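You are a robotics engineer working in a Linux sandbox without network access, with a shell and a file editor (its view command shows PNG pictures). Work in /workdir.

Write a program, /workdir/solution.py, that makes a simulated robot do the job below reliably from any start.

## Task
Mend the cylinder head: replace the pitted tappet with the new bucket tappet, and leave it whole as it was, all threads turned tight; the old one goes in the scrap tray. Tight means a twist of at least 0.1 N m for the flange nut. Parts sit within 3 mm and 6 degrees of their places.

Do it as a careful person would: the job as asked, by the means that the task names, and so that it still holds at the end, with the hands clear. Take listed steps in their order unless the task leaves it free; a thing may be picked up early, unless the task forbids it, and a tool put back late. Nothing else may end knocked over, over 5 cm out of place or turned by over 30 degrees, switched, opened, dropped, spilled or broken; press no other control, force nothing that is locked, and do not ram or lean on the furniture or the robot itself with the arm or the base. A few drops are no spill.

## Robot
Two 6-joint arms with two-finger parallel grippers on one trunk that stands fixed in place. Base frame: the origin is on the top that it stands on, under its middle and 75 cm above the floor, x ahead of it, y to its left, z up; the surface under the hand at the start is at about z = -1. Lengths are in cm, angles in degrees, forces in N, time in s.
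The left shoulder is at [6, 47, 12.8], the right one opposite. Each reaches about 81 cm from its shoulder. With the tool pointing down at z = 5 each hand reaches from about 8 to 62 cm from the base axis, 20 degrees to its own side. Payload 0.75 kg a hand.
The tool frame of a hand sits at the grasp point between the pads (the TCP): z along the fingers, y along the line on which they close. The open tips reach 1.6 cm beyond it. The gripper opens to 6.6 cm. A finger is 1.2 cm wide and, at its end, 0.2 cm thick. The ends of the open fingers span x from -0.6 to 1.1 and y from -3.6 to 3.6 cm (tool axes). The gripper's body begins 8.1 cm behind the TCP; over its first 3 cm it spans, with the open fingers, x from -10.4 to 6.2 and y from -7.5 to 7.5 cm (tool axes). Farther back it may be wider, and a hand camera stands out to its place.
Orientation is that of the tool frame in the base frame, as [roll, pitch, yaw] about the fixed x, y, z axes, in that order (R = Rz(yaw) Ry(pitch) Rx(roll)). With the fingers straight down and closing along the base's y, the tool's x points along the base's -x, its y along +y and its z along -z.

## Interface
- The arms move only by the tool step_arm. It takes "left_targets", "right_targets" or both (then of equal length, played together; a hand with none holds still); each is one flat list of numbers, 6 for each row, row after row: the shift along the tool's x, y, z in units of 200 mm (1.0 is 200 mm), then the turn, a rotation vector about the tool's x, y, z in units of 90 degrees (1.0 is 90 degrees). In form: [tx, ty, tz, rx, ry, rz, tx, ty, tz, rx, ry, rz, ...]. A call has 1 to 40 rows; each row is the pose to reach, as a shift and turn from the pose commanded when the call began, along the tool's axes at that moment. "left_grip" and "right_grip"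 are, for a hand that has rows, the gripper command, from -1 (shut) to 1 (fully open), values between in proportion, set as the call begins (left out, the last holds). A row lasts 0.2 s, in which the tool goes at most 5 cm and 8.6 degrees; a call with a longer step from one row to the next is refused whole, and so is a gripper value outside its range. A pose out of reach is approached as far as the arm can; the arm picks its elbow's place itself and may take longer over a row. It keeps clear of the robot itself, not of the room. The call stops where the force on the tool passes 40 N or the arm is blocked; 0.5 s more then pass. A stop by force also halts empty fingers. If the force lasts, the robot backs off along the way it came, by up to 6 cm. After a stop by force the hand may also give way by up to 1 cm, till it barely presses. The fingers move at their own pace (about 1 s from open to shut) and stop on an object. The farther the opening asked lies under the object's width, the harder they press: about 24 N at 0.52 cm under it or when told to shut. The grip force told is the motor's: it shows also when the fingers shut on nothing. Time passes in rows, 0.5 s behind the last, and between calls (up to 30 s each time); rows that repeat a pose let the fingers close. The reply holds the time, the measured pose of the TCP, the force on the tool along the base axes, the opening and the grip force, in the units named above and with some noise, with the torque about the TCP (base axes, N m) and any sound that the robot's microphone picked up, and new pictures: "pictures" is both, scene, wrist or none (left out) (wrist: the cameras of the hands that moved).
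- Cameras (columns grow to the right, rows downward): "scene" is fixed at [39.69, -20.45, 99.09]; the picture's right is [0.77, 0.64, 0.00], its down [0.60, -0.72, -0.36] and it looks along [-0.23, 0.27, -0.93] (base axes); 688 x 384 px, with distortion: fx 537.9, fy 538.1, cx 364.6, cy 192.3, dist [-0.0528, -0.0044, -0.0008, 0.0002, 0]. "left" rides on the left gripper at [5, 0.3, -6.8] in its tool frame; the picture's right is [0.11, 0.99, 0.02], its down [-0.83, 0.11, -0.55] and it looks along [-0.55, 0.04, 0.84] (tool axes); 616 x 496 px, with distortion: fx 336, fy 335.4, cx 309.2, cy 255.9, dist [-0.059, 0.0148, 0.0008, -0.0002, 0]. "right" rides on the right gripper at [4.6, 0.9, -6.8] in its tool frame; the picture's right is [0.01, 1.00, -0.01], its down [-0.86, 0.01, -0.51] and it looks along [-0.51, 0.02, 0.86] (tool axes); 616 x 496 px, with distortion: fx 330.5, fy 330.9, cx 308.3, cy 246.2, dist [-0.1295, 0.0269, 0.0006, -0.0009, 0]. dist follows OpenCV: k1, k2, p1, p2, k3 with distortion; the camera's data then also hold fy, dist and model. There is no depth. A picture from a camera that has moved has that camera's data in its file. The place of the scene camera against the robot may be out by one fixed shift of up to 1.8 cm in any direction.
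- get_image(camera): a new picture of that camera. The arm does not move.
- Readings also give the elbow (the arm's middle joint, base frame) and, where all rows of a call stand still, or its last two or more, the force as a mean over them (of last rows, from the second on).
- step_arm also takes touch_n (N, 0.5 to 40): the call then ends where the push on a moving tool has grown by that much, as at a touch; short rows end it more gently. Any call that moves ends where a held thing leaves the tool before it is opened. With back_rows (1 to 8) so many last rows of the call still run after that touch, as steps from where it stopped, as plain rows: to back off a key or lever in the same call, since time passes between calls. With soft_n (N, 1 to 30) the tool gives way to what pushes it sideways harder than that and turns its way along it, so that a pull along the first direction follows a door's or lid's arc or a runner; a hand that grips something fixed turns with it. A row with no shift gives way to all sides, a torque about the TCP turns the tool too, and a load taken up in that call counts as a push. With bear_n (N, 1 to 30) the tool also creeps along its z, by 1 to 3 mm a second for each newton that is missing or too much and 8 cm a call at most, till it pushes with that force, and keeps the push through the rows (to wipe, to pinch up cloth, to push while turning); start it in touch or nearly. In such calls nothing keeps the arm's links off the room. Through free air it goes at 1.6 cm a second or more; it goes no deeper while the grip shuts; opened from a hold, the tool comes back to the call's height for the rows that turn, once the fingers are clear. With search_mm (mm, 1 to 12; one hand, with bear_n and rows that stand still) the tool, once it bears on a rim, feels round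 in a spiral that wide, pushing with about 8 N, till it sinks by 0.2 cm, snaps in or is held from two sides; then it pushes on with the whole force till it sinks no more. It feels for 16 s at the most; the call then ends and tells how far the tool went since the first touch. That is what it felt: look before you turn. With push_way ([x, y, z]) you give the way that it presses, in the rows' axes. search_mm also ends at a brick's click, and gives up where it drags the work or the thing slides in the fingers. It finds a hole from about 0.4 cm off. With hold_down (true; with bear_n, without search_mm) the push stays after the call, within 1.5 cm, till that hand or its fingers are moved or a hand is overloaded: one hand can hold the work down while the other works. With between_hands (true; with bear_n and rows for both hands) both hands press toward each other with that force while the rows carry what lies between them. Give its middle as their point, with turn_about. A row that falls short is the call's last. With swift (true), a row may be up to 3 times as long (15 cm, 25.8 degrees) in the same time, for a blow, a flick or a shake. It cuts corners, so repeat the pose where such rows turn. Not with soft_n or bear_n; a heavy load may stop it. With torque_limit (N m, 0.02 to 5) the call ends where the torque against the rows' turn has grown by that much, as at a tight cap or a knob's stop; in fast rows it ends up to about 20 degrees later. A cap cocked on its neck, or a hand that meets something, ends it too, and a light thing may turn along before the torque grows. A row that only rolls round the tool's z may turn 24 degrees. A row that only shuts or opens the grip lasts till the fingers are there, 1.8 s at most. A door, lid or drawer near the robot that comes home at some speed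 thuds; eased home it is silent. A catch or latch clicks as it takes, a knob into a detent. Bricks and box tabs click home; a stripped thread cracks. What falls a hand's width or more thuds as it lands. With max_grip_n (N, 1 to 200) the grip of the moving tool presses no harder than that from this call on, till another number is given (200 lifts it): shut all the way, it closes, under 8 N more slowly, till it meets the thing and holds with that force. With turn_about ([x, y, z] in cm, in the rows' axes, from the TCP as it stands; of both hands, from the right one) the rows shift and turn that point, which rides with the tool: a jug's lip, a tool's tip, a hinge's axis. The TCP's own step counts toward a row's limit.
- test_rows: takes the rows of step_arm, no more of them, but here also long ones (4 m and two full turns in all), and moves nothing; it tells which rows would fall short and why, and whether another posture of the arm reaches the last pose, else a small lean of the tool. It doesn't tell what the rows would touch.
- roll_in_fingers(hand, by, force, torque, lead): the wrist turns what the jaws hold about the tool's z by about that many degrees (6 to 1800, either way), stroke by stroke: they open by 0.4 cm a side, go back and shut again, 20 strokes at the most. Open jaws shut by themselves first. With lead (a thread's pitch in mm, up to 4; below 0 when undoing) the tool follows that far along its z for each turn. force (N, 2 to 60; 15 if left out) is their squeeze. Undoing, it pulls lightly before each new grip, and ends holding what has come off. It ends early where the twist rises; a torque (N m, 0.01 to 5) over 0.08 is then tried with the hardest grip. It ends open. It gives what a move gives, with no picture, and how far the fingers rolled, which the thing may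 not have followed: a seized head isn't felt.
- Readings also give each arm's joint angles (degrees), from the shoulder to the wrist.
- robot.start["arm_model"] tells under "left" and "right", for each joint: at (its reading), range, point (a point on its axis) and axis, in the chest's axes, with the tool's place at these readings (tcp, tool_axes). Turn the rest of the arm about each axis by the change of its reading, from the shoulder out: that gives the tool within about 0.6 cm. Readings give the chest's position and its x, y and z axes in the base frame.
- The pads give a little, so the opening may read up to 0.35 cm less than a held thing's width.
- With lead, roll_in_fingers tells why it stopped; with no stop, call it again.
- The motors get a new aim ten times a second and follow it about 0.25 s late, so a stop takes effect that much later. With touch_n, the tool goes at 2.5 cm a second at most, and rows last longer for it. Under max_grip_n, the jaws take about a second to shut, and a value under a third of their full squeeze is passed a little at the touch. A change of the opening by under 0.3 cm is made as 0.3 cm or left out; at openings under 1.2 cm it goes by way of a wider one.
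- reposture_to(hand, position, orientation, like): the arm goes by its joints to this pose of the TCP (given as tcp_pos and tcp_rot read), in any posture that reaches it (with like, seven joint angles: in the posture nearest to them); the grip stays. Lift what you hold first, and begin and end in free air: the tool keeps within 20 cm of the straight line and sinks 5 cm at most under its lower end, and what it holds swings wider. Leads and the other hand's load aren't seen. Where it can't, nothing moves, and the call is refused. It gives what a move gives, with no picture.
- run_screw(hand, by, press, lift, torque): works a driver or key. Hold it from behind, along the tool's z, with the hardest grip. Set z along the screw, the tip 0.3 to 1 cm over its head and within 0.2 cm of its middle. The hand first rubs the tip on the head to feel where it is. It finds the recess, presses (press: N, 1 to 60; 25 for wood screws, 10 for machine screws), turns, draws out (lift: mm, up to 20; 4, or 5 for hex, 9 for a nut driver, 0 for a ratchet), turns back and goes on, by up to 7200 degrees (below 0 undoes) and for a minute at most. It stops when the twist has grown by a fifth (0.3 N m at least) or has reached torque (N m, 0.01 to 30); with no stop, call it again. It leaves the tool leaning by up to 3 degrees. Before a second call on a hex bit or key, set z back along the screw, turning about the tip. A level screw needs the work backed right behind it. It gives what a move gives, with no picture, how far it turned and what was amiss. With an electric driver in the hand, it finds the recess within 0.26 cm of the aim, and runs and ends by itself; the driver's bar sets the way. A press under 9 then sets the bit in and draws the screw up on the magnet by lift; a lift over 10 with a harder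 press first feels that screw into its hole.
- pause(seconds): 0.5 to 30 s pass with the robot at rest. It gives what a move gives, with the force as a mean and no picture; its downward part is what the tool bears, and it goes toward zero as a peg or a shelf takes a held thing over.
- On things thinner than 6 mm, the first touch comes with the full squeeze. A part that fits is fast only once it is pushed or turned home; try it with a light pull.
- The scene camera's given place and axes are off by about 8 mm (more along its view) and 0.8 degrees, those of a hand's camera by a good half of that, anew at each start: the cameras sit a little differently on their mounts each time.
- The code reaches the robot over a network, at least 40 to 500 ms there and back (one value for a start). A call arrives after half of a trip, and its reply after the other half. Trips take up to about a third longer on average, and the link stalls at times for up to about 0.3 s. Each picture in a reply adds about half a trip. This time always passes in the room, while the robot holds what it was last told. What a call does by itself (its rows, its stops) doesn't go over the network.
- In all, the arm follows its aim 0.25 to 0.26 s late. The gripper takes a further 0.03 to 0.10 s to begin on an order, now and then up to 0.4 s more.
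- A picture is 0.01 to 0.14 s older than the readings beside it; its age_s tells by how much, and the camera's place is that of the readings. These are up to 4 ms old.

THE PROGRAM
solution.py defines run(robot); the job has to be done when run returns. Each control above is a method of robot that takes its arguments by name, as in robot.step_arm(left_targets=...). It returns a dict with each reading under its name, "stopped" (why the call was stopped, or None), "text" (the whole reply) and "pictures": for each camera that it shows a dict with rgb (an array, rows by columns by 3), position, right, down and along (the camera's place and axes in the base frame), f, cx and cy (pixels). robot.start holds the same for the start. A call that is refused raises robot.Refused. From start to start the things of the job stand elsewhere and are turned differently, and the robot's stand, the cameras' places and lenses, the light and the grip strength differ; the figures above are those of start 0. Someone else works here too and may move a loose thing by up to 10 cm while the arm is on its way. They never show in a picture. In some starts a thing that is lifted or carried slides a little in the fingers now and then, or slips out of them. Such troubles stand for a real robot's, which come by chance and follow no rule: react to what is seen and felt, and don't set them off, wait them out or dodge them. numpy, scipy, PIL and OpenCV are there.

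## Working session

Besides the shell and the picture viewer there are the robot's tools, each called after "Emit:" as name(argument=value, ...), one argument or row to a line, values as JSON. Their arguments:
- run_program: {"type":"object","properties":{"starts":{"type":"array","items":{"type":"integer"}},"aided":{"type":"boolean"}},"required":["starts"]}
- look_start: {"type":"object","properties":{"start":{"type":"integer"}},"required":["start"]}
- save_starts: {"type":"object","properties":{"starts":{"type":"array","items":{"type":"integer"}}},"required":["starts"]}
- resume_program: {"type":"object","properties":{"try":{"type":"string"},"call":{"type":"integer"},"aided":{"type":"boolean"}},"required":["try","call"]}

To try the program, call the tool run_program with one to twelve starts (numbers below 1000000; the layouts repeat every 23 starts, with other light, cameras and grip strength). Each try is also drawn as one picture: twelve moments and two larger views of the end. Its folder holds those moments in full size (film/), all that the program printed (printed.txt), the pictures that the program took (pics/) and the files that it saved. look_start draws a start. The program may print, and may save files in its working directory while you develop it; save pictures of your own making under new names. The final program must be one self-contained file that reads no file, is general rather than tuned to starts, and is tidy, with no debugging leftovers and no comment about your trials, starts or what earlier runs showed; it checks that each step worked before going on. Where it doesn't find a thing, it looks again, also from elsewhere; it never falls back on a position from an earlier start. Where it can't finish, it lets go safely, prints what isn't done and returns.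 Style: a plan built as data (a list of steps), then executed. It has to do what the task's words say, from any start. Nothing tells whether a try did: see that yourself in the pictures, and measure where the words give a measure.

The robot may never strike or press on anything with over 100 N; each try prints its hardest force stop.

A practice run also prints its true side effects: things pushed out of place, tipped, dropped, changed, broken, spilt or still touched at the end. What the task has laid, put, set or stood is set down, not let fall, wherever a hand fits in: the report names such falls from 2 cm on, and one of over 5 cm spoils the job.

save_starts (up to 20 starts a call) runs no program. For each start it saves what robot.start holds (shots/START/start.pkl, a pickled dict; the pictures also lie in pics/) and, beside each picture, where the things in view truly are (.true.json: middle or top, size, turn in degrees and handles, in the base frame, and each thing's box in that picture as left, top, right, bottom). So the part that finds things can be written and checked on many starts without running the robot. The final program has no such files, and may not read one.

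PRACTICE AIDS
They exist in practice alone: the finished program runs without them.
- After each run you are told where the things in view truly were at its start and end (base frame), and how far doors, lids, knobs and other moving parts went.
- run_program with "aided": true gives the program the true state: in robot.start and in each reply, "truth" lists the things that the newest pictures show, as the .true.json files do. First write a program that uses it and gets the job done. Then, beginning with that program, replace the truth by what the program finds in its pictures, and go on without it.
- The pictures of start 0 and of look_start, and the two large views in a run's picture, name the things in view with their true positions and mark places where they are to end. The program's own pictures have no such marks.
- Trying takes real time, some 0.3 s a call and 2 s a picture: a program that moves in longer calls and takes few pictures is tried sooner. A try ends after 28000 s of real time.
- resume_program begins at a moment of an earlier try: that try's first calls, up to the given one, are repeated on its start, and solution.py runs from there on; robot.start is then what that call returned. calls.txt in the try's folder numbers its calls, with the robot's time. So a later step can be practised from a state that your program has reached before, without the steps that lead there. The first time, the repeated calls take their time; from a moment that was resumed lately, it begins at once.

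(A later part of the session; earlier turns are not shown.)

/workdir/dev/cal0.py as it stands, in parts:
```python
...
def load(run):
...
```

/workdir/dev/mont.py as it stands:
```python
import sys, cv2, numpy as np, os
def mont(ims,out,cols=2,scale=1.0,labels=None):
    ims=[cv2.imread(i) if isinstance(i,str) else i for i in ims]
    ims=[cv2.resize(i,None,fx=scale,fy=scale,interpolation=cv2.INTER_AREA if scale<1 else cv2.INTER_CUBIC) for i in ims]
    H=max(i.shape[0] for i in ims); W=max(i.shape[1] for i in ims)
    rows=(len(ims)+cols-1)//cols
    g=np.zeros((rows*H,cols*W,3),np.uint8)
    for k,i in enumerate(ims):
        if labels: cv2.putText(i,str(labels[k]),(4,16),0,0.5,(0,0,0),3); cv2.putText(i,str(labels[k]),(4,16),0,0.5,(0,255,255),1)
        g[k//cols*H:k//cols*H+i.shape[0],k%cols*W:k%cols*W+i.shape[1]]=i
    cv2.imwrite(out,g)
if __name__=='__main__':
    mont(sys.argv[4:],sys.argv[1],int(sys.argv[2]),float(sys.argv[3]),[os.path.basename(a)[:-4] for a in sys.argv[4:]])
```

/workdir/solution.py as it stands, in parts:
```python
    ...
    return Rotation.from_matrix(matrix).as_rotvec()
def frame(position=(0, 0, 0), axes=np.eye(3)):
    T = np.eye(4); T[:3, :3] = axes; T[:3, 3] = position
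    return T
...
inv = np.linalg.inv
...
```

View /workdir/view/a.png

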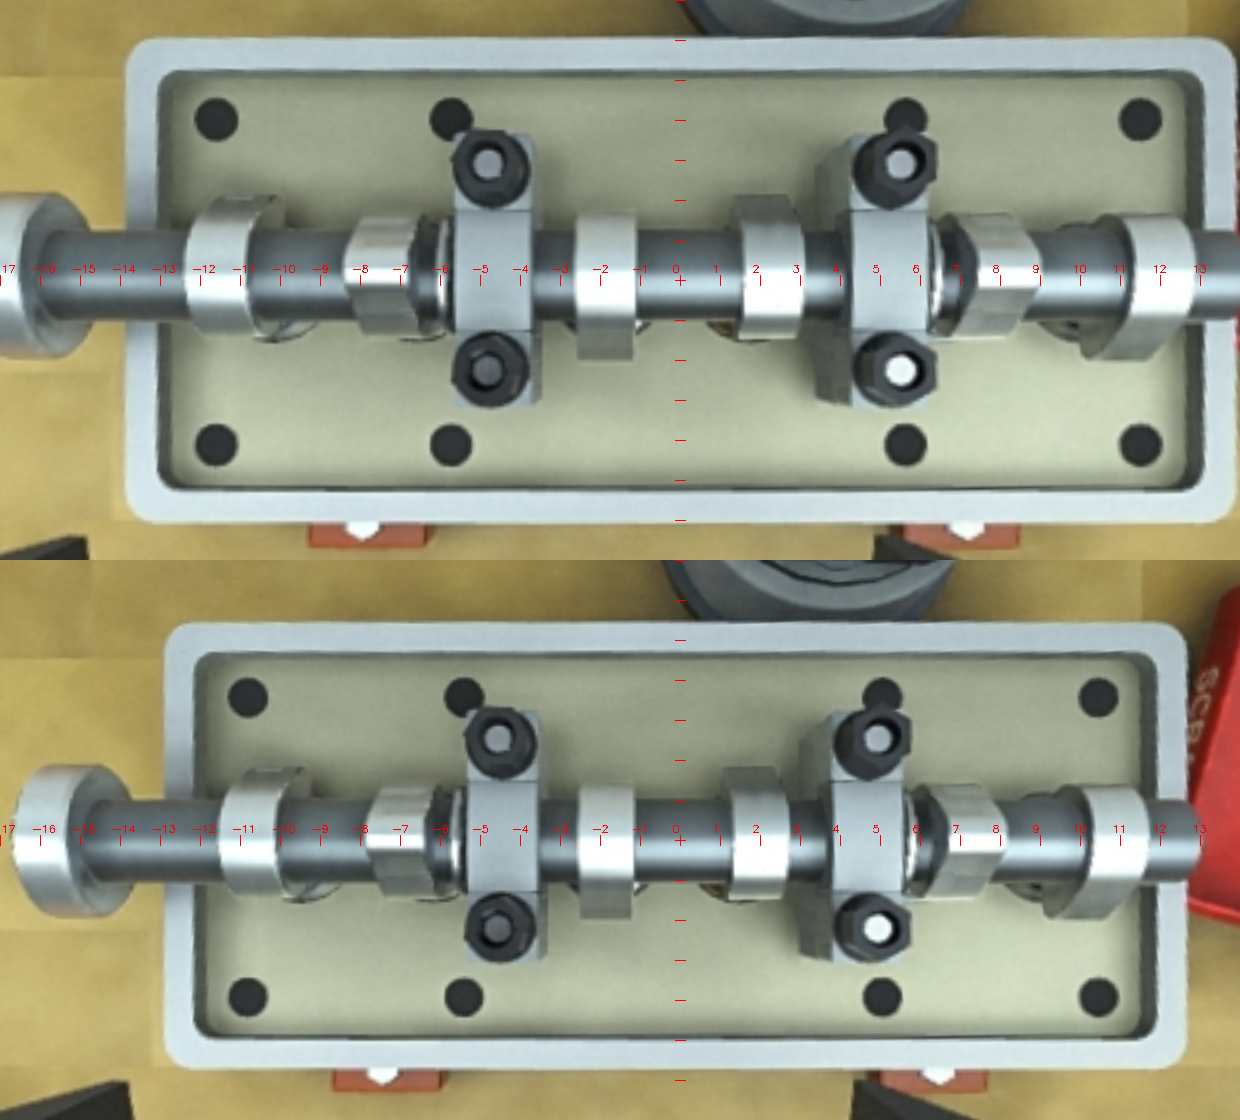

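```bash
cd /workdir && mkdir -p src
cat > src/10_geometry.py <<'E'
"""Replace the pitted tappet of a cylinder head.

The holes in the head's deck and the fingertips, both seen by the hand cameras, tell where the hands truly are.
Lengths are in cm, angles in degrees unless they are joint vectors (radians), poses are 4 x 4 matrices.
"""
from dataclasses import dataclass
from itertools import combinations, permutations, product

import cv2
import numpy as np
from numpy.linalg import inv, norm
from scipy import ndimage
from scipy.spatial.transform import Rotation


class Trouble(Exception):
    """A step did not have the effect it should have."""


# ---------------------------------------------------------------------------------------------------- geometry

UP = np.array([0.0, 0.0, 1.0])


def rotation(vector):
    return cv2.Rodrigues(np.asarray(vector, float))[0]


def rotation_vector(matrix):
    return Rotation.from_matrix(matrix).as_rotvec()


def turn(axis, degrees):
    return rotation(np.eye(3)["xyz".index(axis)] * np.radians(degrees))


def frame(position=(0, 0, 0), axes=np.eye(3)):
    pose = np.eye(4)
    pose[:3, :3], pose[:3, 3] = axes, position
    return pose


def nudge(values):
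    """The pose made of a shift and a rotation vector in degrees."""
    return frame(values[:3], rotation(np.radians(values[3:])))


def shifted(pose, shift):
    return frame(pose[:3, 3] + shift, pose[:3, :3])


def down(yaw=0.0, lean=0.0):
    """Tool axes with the fingers down; a positive lean brings the camera over the fingertips."""
    return turn("z", yaw) @ np.diag([-1.0, 1.0, -1.0]) @ turn("y", lean)


def carry(pose, points):
    return np.asarray(points, float) @ pose[:3, :3].T + pose[:3, 3]


def unit(vectors):
    return vectors / (norm(vectors, axis=-1, keepdims=True) + 1e-12)


def wrap(degrees, period=360.0):
    return (degrees + period / 2) % period - period / 2


def bearing(vector):
    return np.degrees(np.arctan2(vector[1], vector[0]))


def circle(count):
    angles = np.arange(count) * 2 * np.pi / count
    return np.c_[np.cos(angles), np.sin(angles), np.zeros(count)]


def grid(*ranges):
    return np.stack(np.meshgrid(*ranges, indexing="ij"), axis=-1).astype(float)


def adjust(residuals, spread, start=None, rounds=6):
    """Robust Gauss-Newton fit. Residuals are in units of their noise; each value has a zero-mean prior."""
    spread = np.asarray(spread, float)
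    values = np.zeros(len(spread)) if start is None else np.array(start, float)
    for _ in range(rounds):
        errors = residuals(values)
        slopes = np.array([(residuals(values + step) - errors) / 1e-4 for step in 1e-4 * np.eye(len(values))])
        weight = np.ones(len(errors))
        for _ in range(8):
            normal = (slopes * weight) @ slopes.T + np.diag(spread ** -2)
            change = -np.linalg.solve(normal, slopes @ (weight * errors) + values / spread ** 2)
            weight = 1 / (1 + ((errors + change @ slopes) / 2) ** 2)
        values = values + change
        if np.abs(change).max() < 2e-3:
            break
    return values


E
cat > src/20_view.py <<'E'
# ---------------------------------------------------------------------------------------------------- pictures

class View:
    """A picture with the pose of its camera."""

    def __init__(self, picture):
        self.colour = cv2.GaussianBlur(picture["rgb"].astype(np.float32), (0, 0), 0.7)
        self.grey = self.colour.mean(axis=2)
        self.focal = np.array([picture["f"], picture.get("fy", picture["f"])])
        self.centre = np.array([picture["cx"], picture["cy"]])
        self.lens = np.array(picture.get("dist", np.zeros(5)), float)
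        axes = Rotation.from_matrix(np.c_[picture["right"], picture["down"], picture["along"]]).as_matrix()
        self.pose = frame(picture["position"], axes)
        self.arm = self.joints = self.tool = self.opening = None

    def project(self, points, pose=None):
        pose = self.pose if pose is None else pose
        local = (np.asarray(points, float) - pose[:3, 3]) @ pose[:3, :3]
        x, y = np.moveaxis(local[..., :2] / np.maximum(local[..., 2:], 0.01), -1, 0)
        r2 = np.minimum(x * x + y * y, 2.5)
        k1, k2, p1, p2, k3 = self.lens
        gain = 1 + r2 * (k1 + r2 * (k2 + r2 * k3)) + 2 * p1 * y + 2 * p2 * x
        bent = np.stack([x * gain + p2 * r2, y * gain + p1 * r2], axis=-1)
        return np.where((r2 < 2.5)[..., None], bent * self.focal + self.centre, -999.0)

    def rays(self, pixels):
        pixels = np.asarray(pixels, float)
        matrix = np.array([[self.focal[0], 0, self.centre[0]], [0, self.focal[1], self.centre[1]], [0, 0, 1]])
        flat = cv2.undistortPointsIter(pixels.reshape(-1, 1, 2), matrix, self.lens, None, None,
                                       (cv2.TERM_CRITERIA_COUNT, 20, 0))[:, 0]
        return (np.c_[flat, np.ones(len(flat))] @ self.pose[:3, :3].T).reshape(pixels.shape[:-1] + (3,))

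    def on_level(self, pixels, height):
        rays = self.rays(pixels)
        return self.pose[:3, 3] + rays * (height - self.pose[2, 3]) / np.minimum(rays[..., 2:], -1e-3)

    def holds(self, pixels, margin=2):
        return ((pixels >= margin) & (pixels <= np.array(self.grey.shape[::-1]) - 1 - margin)).all(axis=-1)

    def sample(self, pixels, image=None):
        image = self.grey if image is None else image
        flat = np.asarray(pixels, np.float32).reshape(-1, 2)
        sheet = np.resize(flat, (len(flat) // 1024 + 1, 1024, 2))
        values = cv2.remap(image, sheet, None, cv2.INTER_LINEAR, borderMode=cv2.BORDER_REPLICATE)
        return values.reshape(-1, *image.shape[2:])[:len(flat)].reshape(pixels.shape[:-1] + image.shape[2:])

    def outline(self, points, tangents, pose=None):
        """Pixels of edge points and their normals, which point outward for an outline that runs anticlockwise."""
        pixels = self.project(points, pose)
        along = unit(self.project(points + 0.01 * tangents, pose) - pixels)
        return pixels, along[..., ::-1] * [-1, 1]

    def edges(self, pixels, normals, reach, sign=0):
        """The strongest edge along each normal (sign 1: lighter outside, -1: darker, 0: either) and its strength."""
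        steps = np.arange(-reach - 1, reach + 1.01, 0.5)
        lines = pixels[:, None] + steps[:, None] * normals[:, None]
        along = normals[:, None, ::-1] * [1, -1]
        profile = self.sample(np.array([lines - along, lines, lines + along])).mean(axis=0)
        slope = profile[:, 2:] - profile[:, :-2]
        sign = np.broadcast_to(sign, len(pixels))[:, None]
        slope = np.where(sign == 0, np.abs(slope), slope * sign)
        best = slope[:, 1:-1].argmax(axis=1) + 1
        before, peak, after = (slope[np.arange(len(best)), best + k] for k in (-1, 0, 1))
        bend = np.minimum(before - 2 * peak + after, -1e-6)
        offset = steps[best + 1] + np.clip(0.25 * (before - after) / bend, -0.5, 0.5)
        return pixels + offset[:, None] * normals, np.where((peak >= before) & (peak >= after), peak, 0.0)


def dark_discs(view, height, radius):
    """Pixels of the centres of all whole dark discs of about that radius on a level."""
    ground = cv2.morphologyEx(view.grey, cv2.MORPH_CLOSE, np.ones((61, 61), np.uint8))
    dark = (view.grey < 0.55 * ground).astype(np.uint8)
    ring, found = circle(24), []
    for contour in cv2.findContours(dark, cv2.RETR_LIST, cv2.CHAIN_APPROX_NONE)[0]:
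        if not 12 <= len(contour) <= 250:
            continue
        rim = view.on_level(contour[:, 0], height)
        centre = (rim.max(axis=0) + rim.min(axis=0)) / 2
        spokes = norm(rim - centre, axis=1)
        size = spokes.mean()
        if not 0.6 * radius < size < 1.3 * radius or spokes.std() > 0.2 * radius:
            continue
        for reach in (3, 2):
            pixels, normals = view.outline(centre + size * ring, np.cross(UP, ring))
            spokes = norm(view.on_level(view.edges(pixels, normals, reach, 1)[0], height) - centre, axis=1)
            fit = np.linalg.lstsq(ring + UP, spokes, rcond=None)[0]
            centre, size = centre + fit * [1, 1, 0], fit[2]
        rough = np.abs(spokes - (ring + UP) @ fit).max() / size
        inside = view.sample(view.project(centre + 0.45 * size * ring)).max()
        outside = np.percentile(view.sample(view.project(centre + 1.4 * size * ring)), 30)
        if view.holds(pixels).all() and rough < 0.09 and abs(size / radius - 1) < 0.2 and inside < 0.6 * outside:
            found.append(view.project(centre))
    return np.array(found).reshape(-1, 2)


def polyline(corners, spacing, trim=0.12):
    """Points and tangents along straight edges, kept off the corners."""
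    points, tangents = [], []
    for a, b in zip(corners[:-1], corners[1:]):
        parts = np.linspace(trim, 1 - trim, max(3, round(norm(b - a) / spacing)))
        points.append(a + parts[:, None] * (b - a))
        tangents.append(np.tile(unit(b - a), (len(parts), 1)))
    return np.vstack(points), np.vstack(tangents)


E
cat > src/30_arm.py <<'E'
# ---------------------------------------------------------------------------------------------------- arms

OPEN = 6.6
TIP = 1.6
# Outline of a fingertip as its camera sees it, in tool axes with y counted from the gripping face.
FINGER = np.array([[1.16, 0.88, 0], [0.845, 0.166, TIP], [0.845, 0, TIP], [-0.152, 0, TIP], [-0.717, 0.15, 0]])


def finger_edges(opening):
    parts = polyline(FINGER[:2], 0.16), polyline(FINGER[2:], 0.16)
    points = np.vstack([part[0] for part in parts]) + [0, opening / 2, 0]
    tangents = np.vstack([part[1] for part in parts])
    return np.r_[points, points * [1, -1, 1]], np.r_[tangents, tangents * [-1, 1, -1]]


class Chain:
    """The kinematics of one arm."""
    USED = [0, 1, 3, 4, 5, 6]

    def __init__(self, model, chest):
        self.zero = np.radians(np.array(model["at"])[self.USED])
        self.limits = np.radians(np.array(model["range"])[self.USED])
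        self.points = np.array(model["point"])[self.USED] + chest
        self.axes = unit(np.array(model["axis"])[self.USED])
        self.tool = frame(model["tcp"] + chest, Rotation.from_matrix(np.array(model["tool_axes"]).T).as_matrix())

    def links(self, joints):
        poses = [np.eye(4)]
        for axis, point, angle in zip(self.axes, self.points, joints - self.zero):
            axes = rotation(axis * angle)
            poses.append(poses[-1] @ frame(point - axes @ point, axes))
        return poses[1:]

    def pose(self, joints):
        return self.links(joints)[-1] @ self.tool

    def solve(self, goal, joints, still=()):
        """Joints for a pose; with some joints kept still, the position goes before the orientation."""
        joints = joints.copy()
        weight = np.repeat([1.0, 2.0 if still else 20.0], 3)
        free = [j for j in range(6) if j not in still]
        for _ in range(40):
            links = self.links(joints)
            pose = links[-1] @ self.tool
            axes = np.array([link[:3, :3] @ axis for link, axis in zip(links, self.axes)])
            levers = pose[:3, 3] - np.array([carry(link, point) for link, point in zip(links, self.points)])
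            slopes = (np.c_[np.cross(axes, levers), axes] * weight)[free]
            error = np.r_[goal[:3, 3] - pose[:3, 3], rotation_vector(goal[:3, :3] @ pose[:3, :3].T)] * weight
            step = np.linalg.solve(slopes @ slopes.T + 0.01 * np.eye(len(free)), slopes @ error)
            joints[free] += step * min(1.0, 0.3 / (np.abs(step).max() + 1e-12))
            if np.abs(step).max() < 1e-5:
                break
        return joints


class Arm:
    """One arm, moved by its true pose: the readings corrected by joint offsets and by the newest look."""
    SHOULDER = 1
    LEAST_MOVE = np.radians([0.03, 0.05, 0.05, 0.08, 0.06, 0.3])

    def __init__(self, robot, side):
        self.robot, self.side = robot, side
        self.chain = Chain(robot.start["arm_model"][side], np.array(robot.start["chest position"]))
        self.base = self.chain.points[self.SHOULDER]
        self.sign = np.sign(self.base[1])
        self.play = np.radians([0.14, 1.05, 0.42, 0.15, 0.2, 0.17])
        self.wound = np.zeros(6)
        self.bias, self.fix = np.zeros(6), np.eye(4)
        self.eye = self.told_eye = self.view = self.load = None
        self.take(robot.start)

    @property
    def pose(self):
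        return self.fix @ self.chain.pose(self.joints + self.bias)

    @property
    def position(self):
        return self.pose[:3, 3]

    def reading(self, name):
        return np.array(self.reply[f"{self.side}_{name}"])

    def take(self, reply):
        self.reply = reply
        read = frame(self.reading("tcp_pos"), Rotation.from_euler("xyz", self.reading("tcp_rot"), True).as_matrix())
        self.joints = self.chain.solve(read, np.radians(self.reading("joint angles")[Chain.USED]))
        self.opening = float(self.reading("opening"))
        self.view = View(reply["pictures"][self.side]) if self.side in (reply.get("pictures") or {}) else None
        if self.view:
            if self.eye is None:
                self.eye = self.told_eye = inv(read) @ self.view.pose
            self.view.arm, self.view.joints, self.view.opening = self, self.joints, self.opening
            self.place_view(self.view, self.fix)
        return reply

    def place_view(self, view, fix=np.eye(4)):
        view.tool = fix @ self.chain.pose(view.joints + self.bias)
        view.pose = view.tool @ self.eye

    def joints_for(self, goal, near=None, still=()):
        near = self.joints if near is None else near
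        return self.chain.solve(inv(self.fix) @ goal, near + self.bias, still) - self.bias

    def send(self, steps, grip=None, look=False, **options):
        rows = [np.r_[step[:3, 3] / 20, np.degrees(rotation_vector(step[:3, :3])) / 90] for step in steps]
        options[f"{self.side}_targets"] = [round(float(value), 6) for value in np.ravel(rows)]
        if grip is not None:
            options[f"{self.side}_grip"] = float(np.clip(2 * grip / OPEN - 1, -1, 1))
        if look:
            options["pictures"] = "wrist"
        return self.take(self.robot.step_arm(**options))

    def stay(self, rows=1, **options):
        before = self.joints
        reply = self.send([np.eye(4)] * rows, **options)
        self.wound = self.wound + before - self.joints
        return reply

    def move(self, goal, pace=3.0, **options):
        """Go straight to a pose, leading each joint by the play that its friction leaves."""
        start, first = self.pose, self.joints
        shift, twist = goal[:3, 3] - start[:3, 3], rotation_vector(goal[:3, :3] @ start[:3, :3].T)
        count = int(np.clip(np.ceil(max(norm(shift) / pace, np.degrees(norm(twist)) / 6)), 1, 38))
        slight = abs(self.joints_for(goal) - first)[self.SHOULDER] < np.radians(0.45) and norm(shift) < 5
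        joints, wound, aims = first, self.wound, []
        for part in np.linspace(0, 1, count + 1)[1:]:
            pose = frame(start[:3, 3] + part * shift, rotation(part * twist) @ start[:3, :3])
            change = self.joints_for(pose, joints, (self.SHOULDER,) if slight else ()) - joints
            moving = np.abs(change) * count > self.LEAST_MOVE
            wound = np.where(moving, np.sign(change) * self.play, np.clip(wound, -self.play / 2, self.play / 2))
            if count > 1 and not aims:
                aims.append(self.chain.pose(joints + wound))
            joints = joints + change
            aims.append(self.chain.pose(joints + wound))
        reply = self.send(inv(self.chain.pose(first + self.wound)) @ np.array(aims + aims[-1:]), **options)
        if "commanded pose is now the measured" in (reply["stopped"] or ""):
            self.wound = np.zeros(6)
            return reply
        left = joints + wound - self.joints
        moved = moving & ((np.abs(self.joints - first) > np.radians(0.1)) | (count > 3))
        if count <= 2 and not reply["stopped"]:
            reversed_now = moved & (np.sign(wound) * self.wound < -0.2 * self.play)
            learnt = np.clip(left * np.sign(wound), 0.3 * self.play, 1.7 * self.play + 0.002)
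            self.play = np.where(reversed_now, 0.85 * self.play + 0.15 * learnt, self.play)
        self.wound = np.where(moved, np.sign(wound) * self.play, np.clip(left, -self.play, self.play))
        return reply

    def settle(self, goal, within=0.06, height=0.15, tries=6):
        """Repeat a short move until the tool rests close enough to the goal."""
        for _ in range(tries):
            pose = self.pose
            miss = goal[:3, 3] - pose[:3, 3]
            askew = np.degrees(norm(rotation_vector(goal[:3, :3] @ pose[:3, :3].T)))
            if norm(miss[:2]) < within and abs(miss[2]) < height and askew < 1.0:
                return True
            self.move(goal)
        return False


E
cat > src/40_head.py <<'E'
# ---------------------------------------------------------------------------------------------------- the head

# The head's proportions: origin in the middle of its deck, x along the camshaft. Its size is measured anew.
HOLES = grid([-11.9, -5.853, 5.853, 11.9], [-4.194, 4.194], [0]).reshape(-1, 3)
HOLE_RADIUS = 0.535
DECK_HEIGHT = 9.19
SEATS = [-10.45, -6.7, -1.88, 1.88, 6.7, 10.45]
BEARINGS = [-4.28, 4.28]
STUD_SPAN, STUD_TOP = 2.12, 5.31
AXIS_HEIGHT, CAP_TOP, TAPPET_TOP = 2.71, 4.43, 1.17


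class Head:
    """Where the cylinder head stands and how large it is."""

    def __init__(self, position, yaw, size=1.0):
        self.position, self.yaw, self.size = np.array(position, float), yaw, size
        self.axes = turn("z", yaw)

    def at(self, *point):
        return self.position + self.size * np.asarray(point if len(point) > 1 else point[0], float) @ self.axes.T

    def local(self, points):
        return (np.asarray(points) - self.position) @ self.axes / self.size

    @property
    def bench(self):
        return self.position[2] - DECK_HEIGHT * self.size


def spot_head(view, deck):
    """The head as its pattern of holes shows it, or None."""
    pixels = dark_discs(view, deck, HOLE_RADIUS)
    if len(pixels) < 5:
        return None
    spots, model = view.on_level(pixels[:14], deck) @ [1, 1j, 0], HOLES @ [1, 1j, 0]
    guesses = []
    for (a, b), (i, j) in product(combinations(spots, 2), permutations(model, 2)):
        gain = (a - b) / (i - j)
        if abs(abs(gain) - 1) < 0.22 and gain.imag >= 0:
            gaps = np.abs((a + gain * (model - i))[:, None] - spots).min(axis=1)
            guesses.append((np.maximum(0, 1 - gaps ** 2).sum(), a - gain * i, gain))
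    score, origin, gain = max(guesses, key=lambda guess: guess[0], default=(0, 0, 0))
    return Head([origin.real, origin.imag, deck], np.degrees(np.angle(gain)), abs(gain)) if score > 4.2 else None


def match_holes(view, head, slack):
    """Which holes the view shows, and their pixels; slack is how far the camera's pose may be out."""
    pixels = dark_discs(view, head.position[2], HOLE_RADIUS * head.size)
    if not len(pixels):
        return np.zeros(0, int), pixels
    offsets = view.on_level(pixels, head.position[2]) - head.at(HOLES)[:, None]
    shifts = [shift for shift in offsets.reshape(-1, 3) if norm(shift) < slack] or [np.zeros(3)]
    gaps = max((norm(offsets - shift, axis=2) for shift in shifts),
               key=lambda gaps: np.maximum(0, 0.5 * slack - gaps.min(axis=1)).sum())
    holes = np.nonzero(gaps.min(axis=1) < 0.5 * slack)[0]
    return holes, pixels[gaps.argmin(axis=1)[holes]]


def fit_fingers(arm, views):
    """Find the open fingertips in the mean of several views; gives their residuals for a camera mount."""
    picture = {"rgb": np.mean([view.colour for view in views], axis=0), "f": views[0].focal[0],
               "fy": views[0].focal[1], "cx": views[0].centre[0], "cy": views[0].centre[1], "dist": views[0].lens,
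               **dict(zip(("right", "down", "along", "position"), arm.told_eye[:3].T))}
    view = View(picture)
    points, tangents = finger_edges(views[0].opening)
    normals = view.outline(points, tangents)[1]
    across, deep = np.arange(-1.5, 1.51, 0.1), np.arange(-1.8, 1.81, 0.2)
    shifts = grid(across, across, deep).reshape(-1, 3)
    trial = view.project(points - (shifts @ view.pose[:3, :3].T)[:, None])
    soft = np.log(cv2.GaussianBlur(view.grey, (0, 0), 1.5) + 10)
    contrast = (view.sample(trial + 3 * normals, soft) - view.sample(trial - 3 * normals, soft)).mean(axis=1)
    mount = np.r_[shifts[contrast.argmax()], np.zeros(3)]

    def residuals(values):
        return ((view.project(points, view.pose @ nudge(values)) - edge) * normals).sum(axis=1)[strength > 4] / 0.4

    for reach in (5, 2):
        pixels, normals = view.outline(points, tangents, view.pose @ nudge(mount))
        edge, strength = view.edges(pixels, normals, reach, 1)
        mount = adjust(residuals, Calibration.MOUNT_SPREAD, mount)
    if np.sum(np.abs(residuals(mount)) < 2) < 0.7 * len(points):
        raise Trouble(f"the {arm.side} camera does not show its fingertips")
    return mount, residuals


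class Calibration:
    """Fits the head, the arms' joint offsets and the cameras' mounts to all sightings of holes and fingers."""
    MOUNT_SPREAD = [0.4, 0.4, 0.6, 0.4, 0.4, 0.4]
    JOINT_SPREAD = [1.5, 0.6, 0.6, 3.0, 2.0, 3.0]

    def __init__(self, head):
        self.first = head
        self.values = np.zeros(5)
        self.arms, self.fingers, self.sightings = [], [], []

    def add_arm(self, arm, views):
        mount, residuals = fit_fingers(arm, views)
        self.arms.append(arm)
        self.fingers.append(residuals)
        self.values = np.r_[self.values, np.zeros(6), mount]
        arm.eye = arm.told_eye @ nudge(mount)

    def head(self, values):
        return Head(self.first.position + values[:3], self.first.yaw + values[3], 1 + values[4])

    def residuals(self, values):
        holes = self.head(values).at(HOLES)
        own = values[5:].reshape(-1, 2, 6)
        errors = [fingers(mount) for fingers, (_, mount) in zip(self.fingers, own)]
        for view, seen, pixels in self.sightings:
            bias, mount = own[self.arms.index(view.arm)]
            pose = view.arm.chain.pose(view.joints + np.radians(bias)) @ view.arm.told_eye @ nudge(mount)
            errors.append((view.project(holes[seen], pose) - pixels).ravel() / 0.4)
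        return np.concatenate(errors)

    def solve(self):
        spread = [5, 5, 2, 10, 0.03] + (self.JOINT_SPREAD + self.MOUNT_SPREAD) * len(self.arms)
        self.values = adjust(self.residuals, spread, self.values)
        for arm, (bias, mount) in zip(self.arms, self.values[5:].reshape(-1, 2, 6)):
            arm.bias, arm.eye, arm.fix = np.radians(bias), arm.told_eye @ nudge(mount), np.eye(4)
        return self.head(self.values)


E
cat > src/60_job.py <<'E'
# ---------------------------------------------------------------------------------------------------- the job

class Job:
    """What is known of the bench, and the moves that the steps are made of."""

    def __init__(self, robot):
        self.robot = robot
        self.arms = [Arm(robot, "right"), Arm(robot, "left")]
        self.head = self.calibration = None
        self.views = []

    def home(self, arm):
        return frame([24, 36 * arm.sign, 28], down())

    def nearest_arm(self, point):
        return min(self.arms, key=lambda arm: norm((point - arm.base)[:2]))

    def look(self, arm):
        """The hand's present view, with the arm's pose corrected by the holes that it shows."""
        if arm.view is None:
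            arm.stay(look=True)
        view = arm.view
        arm.place_view(view)
        seen, pixels = match_holes(view, self.head, 0.8)
        arm.fix = np.eye(4)
        if len(seen):
            holes, tool = self.head.at(HOLES[seen]), view.tool
            change = adjust(lambda v: (view.project(holes, tool @ nudge(v) @ arm.eye) - pixels).ravel() / 0.2,
                            [0.07] * 3 + [0.15] * 3, rounds=2)
            arm.fix = tool @ nudge(change) @ inv(tool)
            arm.place_view(view, arm.fix)
            trace("look", arm.side, seen, change)
        return view

    def find_head(self, arm):
        for x, y, yaw in ((17, 5, 0), (15, 0, 0), (22, 8, 20), (14, 12, -20), (25, 2, 0), (12, 4, 0)):
            arm.move(frame([x, y * arm.sign, 26], down(yaw * arm.sign, 12)), look=True)
            self.views.append(arm.view)
            head = spot_head(arm.view, DECK_HEIGHT - 0.5)
            if head:
                return head
        raise Trouble("the cylinder head was not found")

    def survey(self, arm):
        for x, y in ((24, 27), (14, 25), (4, 25)):
            arm.move(frame([x, y * arm.sign, 29], down(0, 22)), look=True)
            self.views.append(arm.view)
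        arm.move(frame([16, 18 * arm.sign, 28], down(0, 12)), look=True)
        self.views.append(arm.view)
        rough = self.find_head(arm)
        self.calibration = self.calibration or Calibration(rough)
        self.calibration.sightings.append((arm.view, *match_holes(arm.view, rough, 2.0)))
        self.calibration.add_arm(arm, [view for view in self.views if view.arm is arm])
        self.head = self.calibration.solve()
        for along, across, height, yaw in ((4, 3, 12, 0), (3, 0, 14, 80), (3, 1, 13, 35), (0, 1, 13, -35),
                                           (1, 0, 14, -80), (9, 2, 11, 0)):
            spot = self.head.position + [across, along * arm.sign, height]
            reach = (spot - arm.base) * [1, 1, 0]
            arm.move(frame(spot - unit(reach) * max(0, norm(reach) - 50), down(yaw * arm.sign)), look=True)
            self.views.append(arm.view)
            self.calibration.sightings.append((arm.view, *match_holes(arm.view, self.head, 1.6)))
            self.head = self.calibration.solve()
            trace("cal", arm.side, len(self.calibration.sightings[-1][1]), self.calibration.values[:5], np.std(self.calibration.residuals(self.calibration.values)))
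        arm.move(frame(arm.position + 4 * UP, down()))
        arm.move(self.home(arm))
        for view in self.views:
            view.arm.place_view(view)


E
cat > dev/harness.py <<'E'

# ---- development harness
import pickle, os, time, sys, types, traceback
np.set_printoptions(precision=2, suppress=True, linewidth=200, legacy='1.25')
_CALLS=[0]; _LOG=[]
def trace(*a):
    with open('trace.txt','a') as f: print(f'[{_CALLS[0]}]',*[round(float(x),2) if isinstance(x,(float,np.floating)) else x for x in a],file=f)
class Counting:
    def __init__(s,robot): s.r=robot; s.start=robot.start; s.Refused=robot.Refused
    def __getattr__(s,name):
        f=getattr(s.r,name)
        def g(**k):
            try: r=f(**k)
            except s.r.Refused as e:
                trace('REFUSED',name,e); raise
            _CALLS[0]+=1
            h=k.get('hand') or ('left' if 'left_targets' in k else 'right')
            _LOG.append((_CALLS[0],name,k,{a:b for a,b in r.items() if a!='pictures'}))
            with open('raw.txt','a') as o:
                print(_CALLS[0],name,h,{a:(round(b,2) if isinstance(b,float) else b) for a,b in k.items() if 'targets' not in a},r.get('clock'),*[r.get(f'{h}_{n}') for n in('tcp_pos','tcp_rot','contact_force','torque','opening','grasp_force')],r.get('stopped'),
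                  [l for l in r['text'].split('\n') if not l.startswith(('left_','right_','clock','chest','left joints allow','right joints allow'))],file=o)
            return r
        return g
class _P(pickle.Pickler):
    def persistent_id(s,o):
        if isinstance(o,Counting): return 'robot'
        if isinstance(o,types.FunctionType) and '<locals>' in o.__qualname__: return 'none'
        if isinstance(o,(type,types.FunctionType)) and globals().get(o.__name__) is o and o.__module__==View.__module__: return 'g:'+o.__name__
        if isinstance(o,np.ndarray) and o.dtype==np.float32 and o.size>100000 and o.ndim>=2 and o.min()>=0 and 20<o.max()<=255.1 and o.shape[2:] in((),(3,)): return ('im',cv2.imencode('.png',np.round(o).astype(np.uint8))[1].tobytes())
class _U(pickle.Unpickler):
    robot=None
    def persistent_load(s,k):
        if isinstance(k,tuple): return cv2.imdecode(np.frombuffer(k[1],np.uint8),-1).astype(np.float32)
        return s.robot if k=='robot' else None if k=='none' else globals()[k[2:]]
def save_state(job,name=None):
    with open(name or f'state_{_CALLS[0]}.pkl','wb') as f: _P(f).dump((job,_CALLS[0]))
def load_state(path,robot=None):
    u=_U(open(path,'rb')); u.robot=robot; job,_CALLS[0]=u.load(); return job
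E
cat > dev/build.sh <<'E'
#!/bin/sh
cd /workdir; cat src/*.py dev/harness.py > dev/lib.py; cat dev/lib.py "$@" > solution.py; python3 -m py_compile solution.py
E
chmod +x dev/build.sh
cat > dev/exp3.py <<'E'
def run(robot):
    robot=Counting(robot); job=Job(robot)
    for arm in job.arms: arm.move(job.home(arm))
    for arm in job.arms: job.survey(arm)
    h=job.head; trace(h.position,h.yaw,h.size,job.calibration.values)
    save_state(job)
    arm=job.arms[0]
    top=h.at(-4.28,STUD_SPAN,5.66)
    R=down(h.yaw-90)
    arm.move(frame(top+[0,0,8],R)); arm.move(frame(top+[0,0,2.6],R),grip=2.6,look=True); job.look(arm)
    g=frame(top+[0,0,2.0],R); arm.settle(g); job.look(arm); trace(arm.position-g[:3,3])
    g=frame(top+[0,0,0.85],R); arm.move(g,pace=.4); arm.settle(g,.08,.08); job.look(arm); trace(arm.position-g[:3,3])
    save_state(job)
    for k in range(4):
        r=arm.take(robot.roll_in_fingers(hand='right',by=-720,lead=-1.25))
        job.look(arm); trace(arm.position-g[:3,3],arm.opening)
        if arm.opening<1.6: break
E
dev/build.sh dev/exp3.py
```

```text
(no output)
```

Emit:
run_program(
  starts=[0],
  aided=true,
)

```text
start 0: the program ran to its end; ended at 200 s after 43 calls; force stops 0; side effects: none; picture: runs/009_start0/film.png
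truly, at the start (base frame, cm): bucket tappet middle [13.3, -15.1, 7.9], turned 93.0 degrees; bucket tappet middle [13.1, -11.4, 7.9], turned 93.0 degrees; bucket tappet middle [29.9, 6.3, 0.3], turned 49.0 degrees; bucket tappet middle [12.5, 1.7, 7.9], turned 93.0 degrees; bucket tappet middle [12.4, 5.4, 7.9], turned 93.0 degrees; camshaft middle [12.9, -6.4, 10.8], turned 93.0 degrees; cam bearing cap middle [13.0, -9.1, 11.5], turned 93.0 degrees; cam bearing cap middle [12.6, -0.6, 11.5], turned 93.0 degrees; flange nut middle [15.1, -9.0, 13.2], turned -100.0 degrees; flange nut middle [10.9, -9.1, 13.1], turned -119.0 degrees; flange nut middle [14.7, -0.5, 13.0], turned 93.0 degrees; flange nut middle [10.5, -0.7, 13.0], turned 93.0 degrees; pitted tappet middle [12.7, -3.0, 7.9], turned 93.0 degrees; scrap tray top [8.6, 18.5, -0.6], turned 167.0 degrees; camshaft rest middle [24.3, -37.2, 1.1], turned 73.0 degrees; red scrap tray middle [8.6, 18.5, 0.3], turned -13.0 degrees
truly, at the end (base frame, cm): bucket tappet middle [13.3, -15.1, 7.9], turned 93.0 degrees; bucket tappet middle [13.1, -11.4, 7.9], turned 93.0 degrees; bucket tappet middle [12.9, -6.7, 7.9], turned 93.0 degrees; bucket tappet middle [29.9, 6.3, 0.3], turned 49.0 degrees; bucket tappet middle [12.5, 1.7, 7.9], turned 93.0 degrees; bucket tappet middle [12.4, 5.4, 7.9], turned 93.0 degrees; camshaft middle [12.9, -6.4, 10.8], turned 93.0 degrees; cam bearing cap middle [13.0, -9.1, 11.5], turned 93.0 degrees; cam bearing cap middle [12.6, -0.6, 11.5], turned 93.0 degrees; flange nut middle [15.1, -9.0, 13.2], turned -161.0 degrees; flange nut middle [10.9, -9.1, 13.2], turned -164.0 degrees; flange nut middle [14.7, -0.5, 13.0], turned 93.0 degrees; flange nut middle [10.5, -0.7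, 13.0], turned 93.0 degrees; pitted tappet middle [12.7, -3.0, 7.9], turned 93.0 degrees; scrap tray top [8.6, 18.5, -0.6], turned 167.0 degrees; cylinder head leaflet middle [-17.7, -2.9, 11.4], turned 92.0 degrees
```

```bash
cd /workdir; d=$(ls -d runs/* | tail -1); cat $d/trace.txt; tail -n 16 $d/raw.txt; python3 dev/mont.py view/a.png 3 0.7 $(ls $d/pics/*_right.png | tail -6)
```

```text
[8] cal right 4 [-0.97 -0.23 -0.57  2.39 -0.02] 0.28
[9] cal right 2 [-0.99 -0.21 -0.69  2.24 -0.02] 0.27
[10] cal right 4 [-1.04 -0.27 -0.73  2.55 -0.02] 0.28
[11] cal right 3 [-1.04 -0.52 -0.58  3.03 -0.02] 0.34
[12] cal right 5 [-0.98 -0.59 -0.54  2.78 -0.01] 0.42
[13] cal right 5 [-1.   -0.61 -0.46  2.88 -0.02] 0.46
[22] cal left 2 [-0.82 -0.57 -0.56  2.64 -0.02] 0.43
[23] cal left 2 [-0.88 -0.53 -0.6   2.73 -0.02] 0.46
[24] cal left 3 [-0.67 -0.52 -0.64  2.46 -0.02] 0.53
[25] cal left 4 [-0.23 -0.46 -0.75  1.91 -0.01] 0.61
[26] cal left 5 [-0.29 -0.44 -0.76  1.99 -0.01] 0.63
[27] cal left 2 [-0.2  -0.44 -0.72  1.86 -0.01] 0.66
[29] [12.71 -4.77  7.97] 91.89 0.99 [-0.2  -0.44 -0.72  1.86 -0.01 -1.18 -0.47  0.56  1.3   0.61 -2.84  0.24 -0.37  0.17 -0.7  -0.33  0.04  2.34  0.92 -0.68 -5.89 -0.91  0.75 -0.53 -0.01 -0.08  0.01  0.31 -0.18]
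[31] look right [1 3 5] [ 0.01  0.03 -0.02  0.08  0.01 -0.01]
[38] look right [1 3 5] [0.01 0.04 0.02 0.07 0.   0.02]
[38] [-0.06  0.07 -0.05]
[41] look right [1 3 5] [0.01 0.03 0.04 0.09 0.   0.02]
[41] [-0.05 -0.02  0.03]
[43] look right [0] [ 0.03  0.03  0.01 -0.01  0.02 -0.03]
[43] [ 0.08 -0.17  1.05] 0.0
28 step_arm left {} 72.4 [14.25, 5.05, 23.26] [-179.0, -5.9, -178.8] [-2.2, 3.1, -7.1] [-0.26, -0.13, 0.02] 6.6 0.0 None []
29 step_arm left {} 75.9 [22.64, 35.28, 27.99] [-174.1, -3.5, -179.6] [8.0, -6.0, 7.0] [-0.14, -0.25, 0.07] 6.6 0.0 None []
30 step_arm right {} 79.6 [10.67, -8.92, 20.6] [-178.9, 1.9, -179.6] [-1.5, -14.2, -7.2] [0.0, 0.07, 0.06] 6.6 0.0 None []
31 step_arm right {'right_grip': -0.21, 'pictures': 'wrist'} 81.0 [10.35, -8.6, 16.2] [179.5, 1.3, -179.6] [0.5, 1.6, 6.8] [-0.43, -0.04, 0.06] 2.6 0.2 None []
32 step_arm right {} 82.2 [10.34, -8.35, 15.7] [178.5, 1.3, -179.6] [0.7, 3.7, 5.7] [-0.36, 0.13, -0.01] 2.6 0.0 None []
33 step_arm right {} 83.5 [10.34, -8.43, 15.6] [178.6, 1.3, -179.6] [-0.2, 0.3, 3.2] [0.28, -0.04, -0.05] 2.6 0.0 None []
34 step_arm right {} 84.6 [10.51, -8.61, 15.51] [179.0, 1.5, -179.5] [-0.1, 1.7, 2.7] [0.43, 0.02, -0.02] 2.6 0.0 None []
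35 step_arm right {} 85.7 [10.43, -8.48, 15.49] [178.7, 1.3, -179.6] [0.1, 3.4, 4.7] [-0.38, -0.04, -0.06] 2.6 0.1 None []
36 step_arm right {} 86.7 [10.48, -8.64, 15.47] [179.1, 1.5, -179.5] [-0.4, -1.7, 0.2] [0.34, -0.09, 0.03] 2.6 0.1 None []
37 step_arm right {} 87.8 [10.42, -8.49, 15.5] [178.7, 1.3, -179.6] [-0.8, -11.1, -2.8] [-0.41, -0.05, 0.04] 2.6 0.1 None []
38 step_arm right {'pictures': 'wrist'} 88.7 [10.41, -8.49, 15.5] [178.7, 1.3, -179.6] [-1.1, -12.4, -3.2] [-0.39, -0.02, 0.03] 2.6 0.0 None []
39 step_arm right {} 90.5 [10.51, -8.57, 14.18] [179.7, 1.4, -179.5] [0.8, 1.5, 4.6] [-0.3, 0.06, -0.02] 2.6 0.0 None []
40 step_arm right {} 91.6 [10.43, -8.57, 14.43] [-180.0, 1.1, -179.5] [-1.4, -8.8, -5.2] [0.35, -0.12, 0.0] 2.6 0.1 None []
41 step_arm right {'pictures': 'wrist'} 92.4 [10.43, -8.57, 14.43] [-180.0, 1.1, -179.5] [-0.6, -9.3, -5.8] [0.38, -0.12, 0.0] 2.6 0.0 None []
42 roll_in_fingers right {'hand': 'right', 'by': -720, 'lead': -1.25} 198.5 [10.51, -8.71, 15.42] [178.4, 0.7, 78.2] [0.3, 4.4, 3.3] [-0.37, 0.08, 0.01] 0.0 4.7 the grip shut on nothing ['fingers rolled: -345.0', 'strokes: 4', 'stopped: the grip shut on nothing']
43 step_arm right {'pictures': 'wrist'} 199.4 [10.51, -8.71, 15.42] [178.4, 0.7, 78.2] [0.5, 5.3, 3.4] [-0.41, 0.12, -0.06] 0.0 4.6 None []
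```

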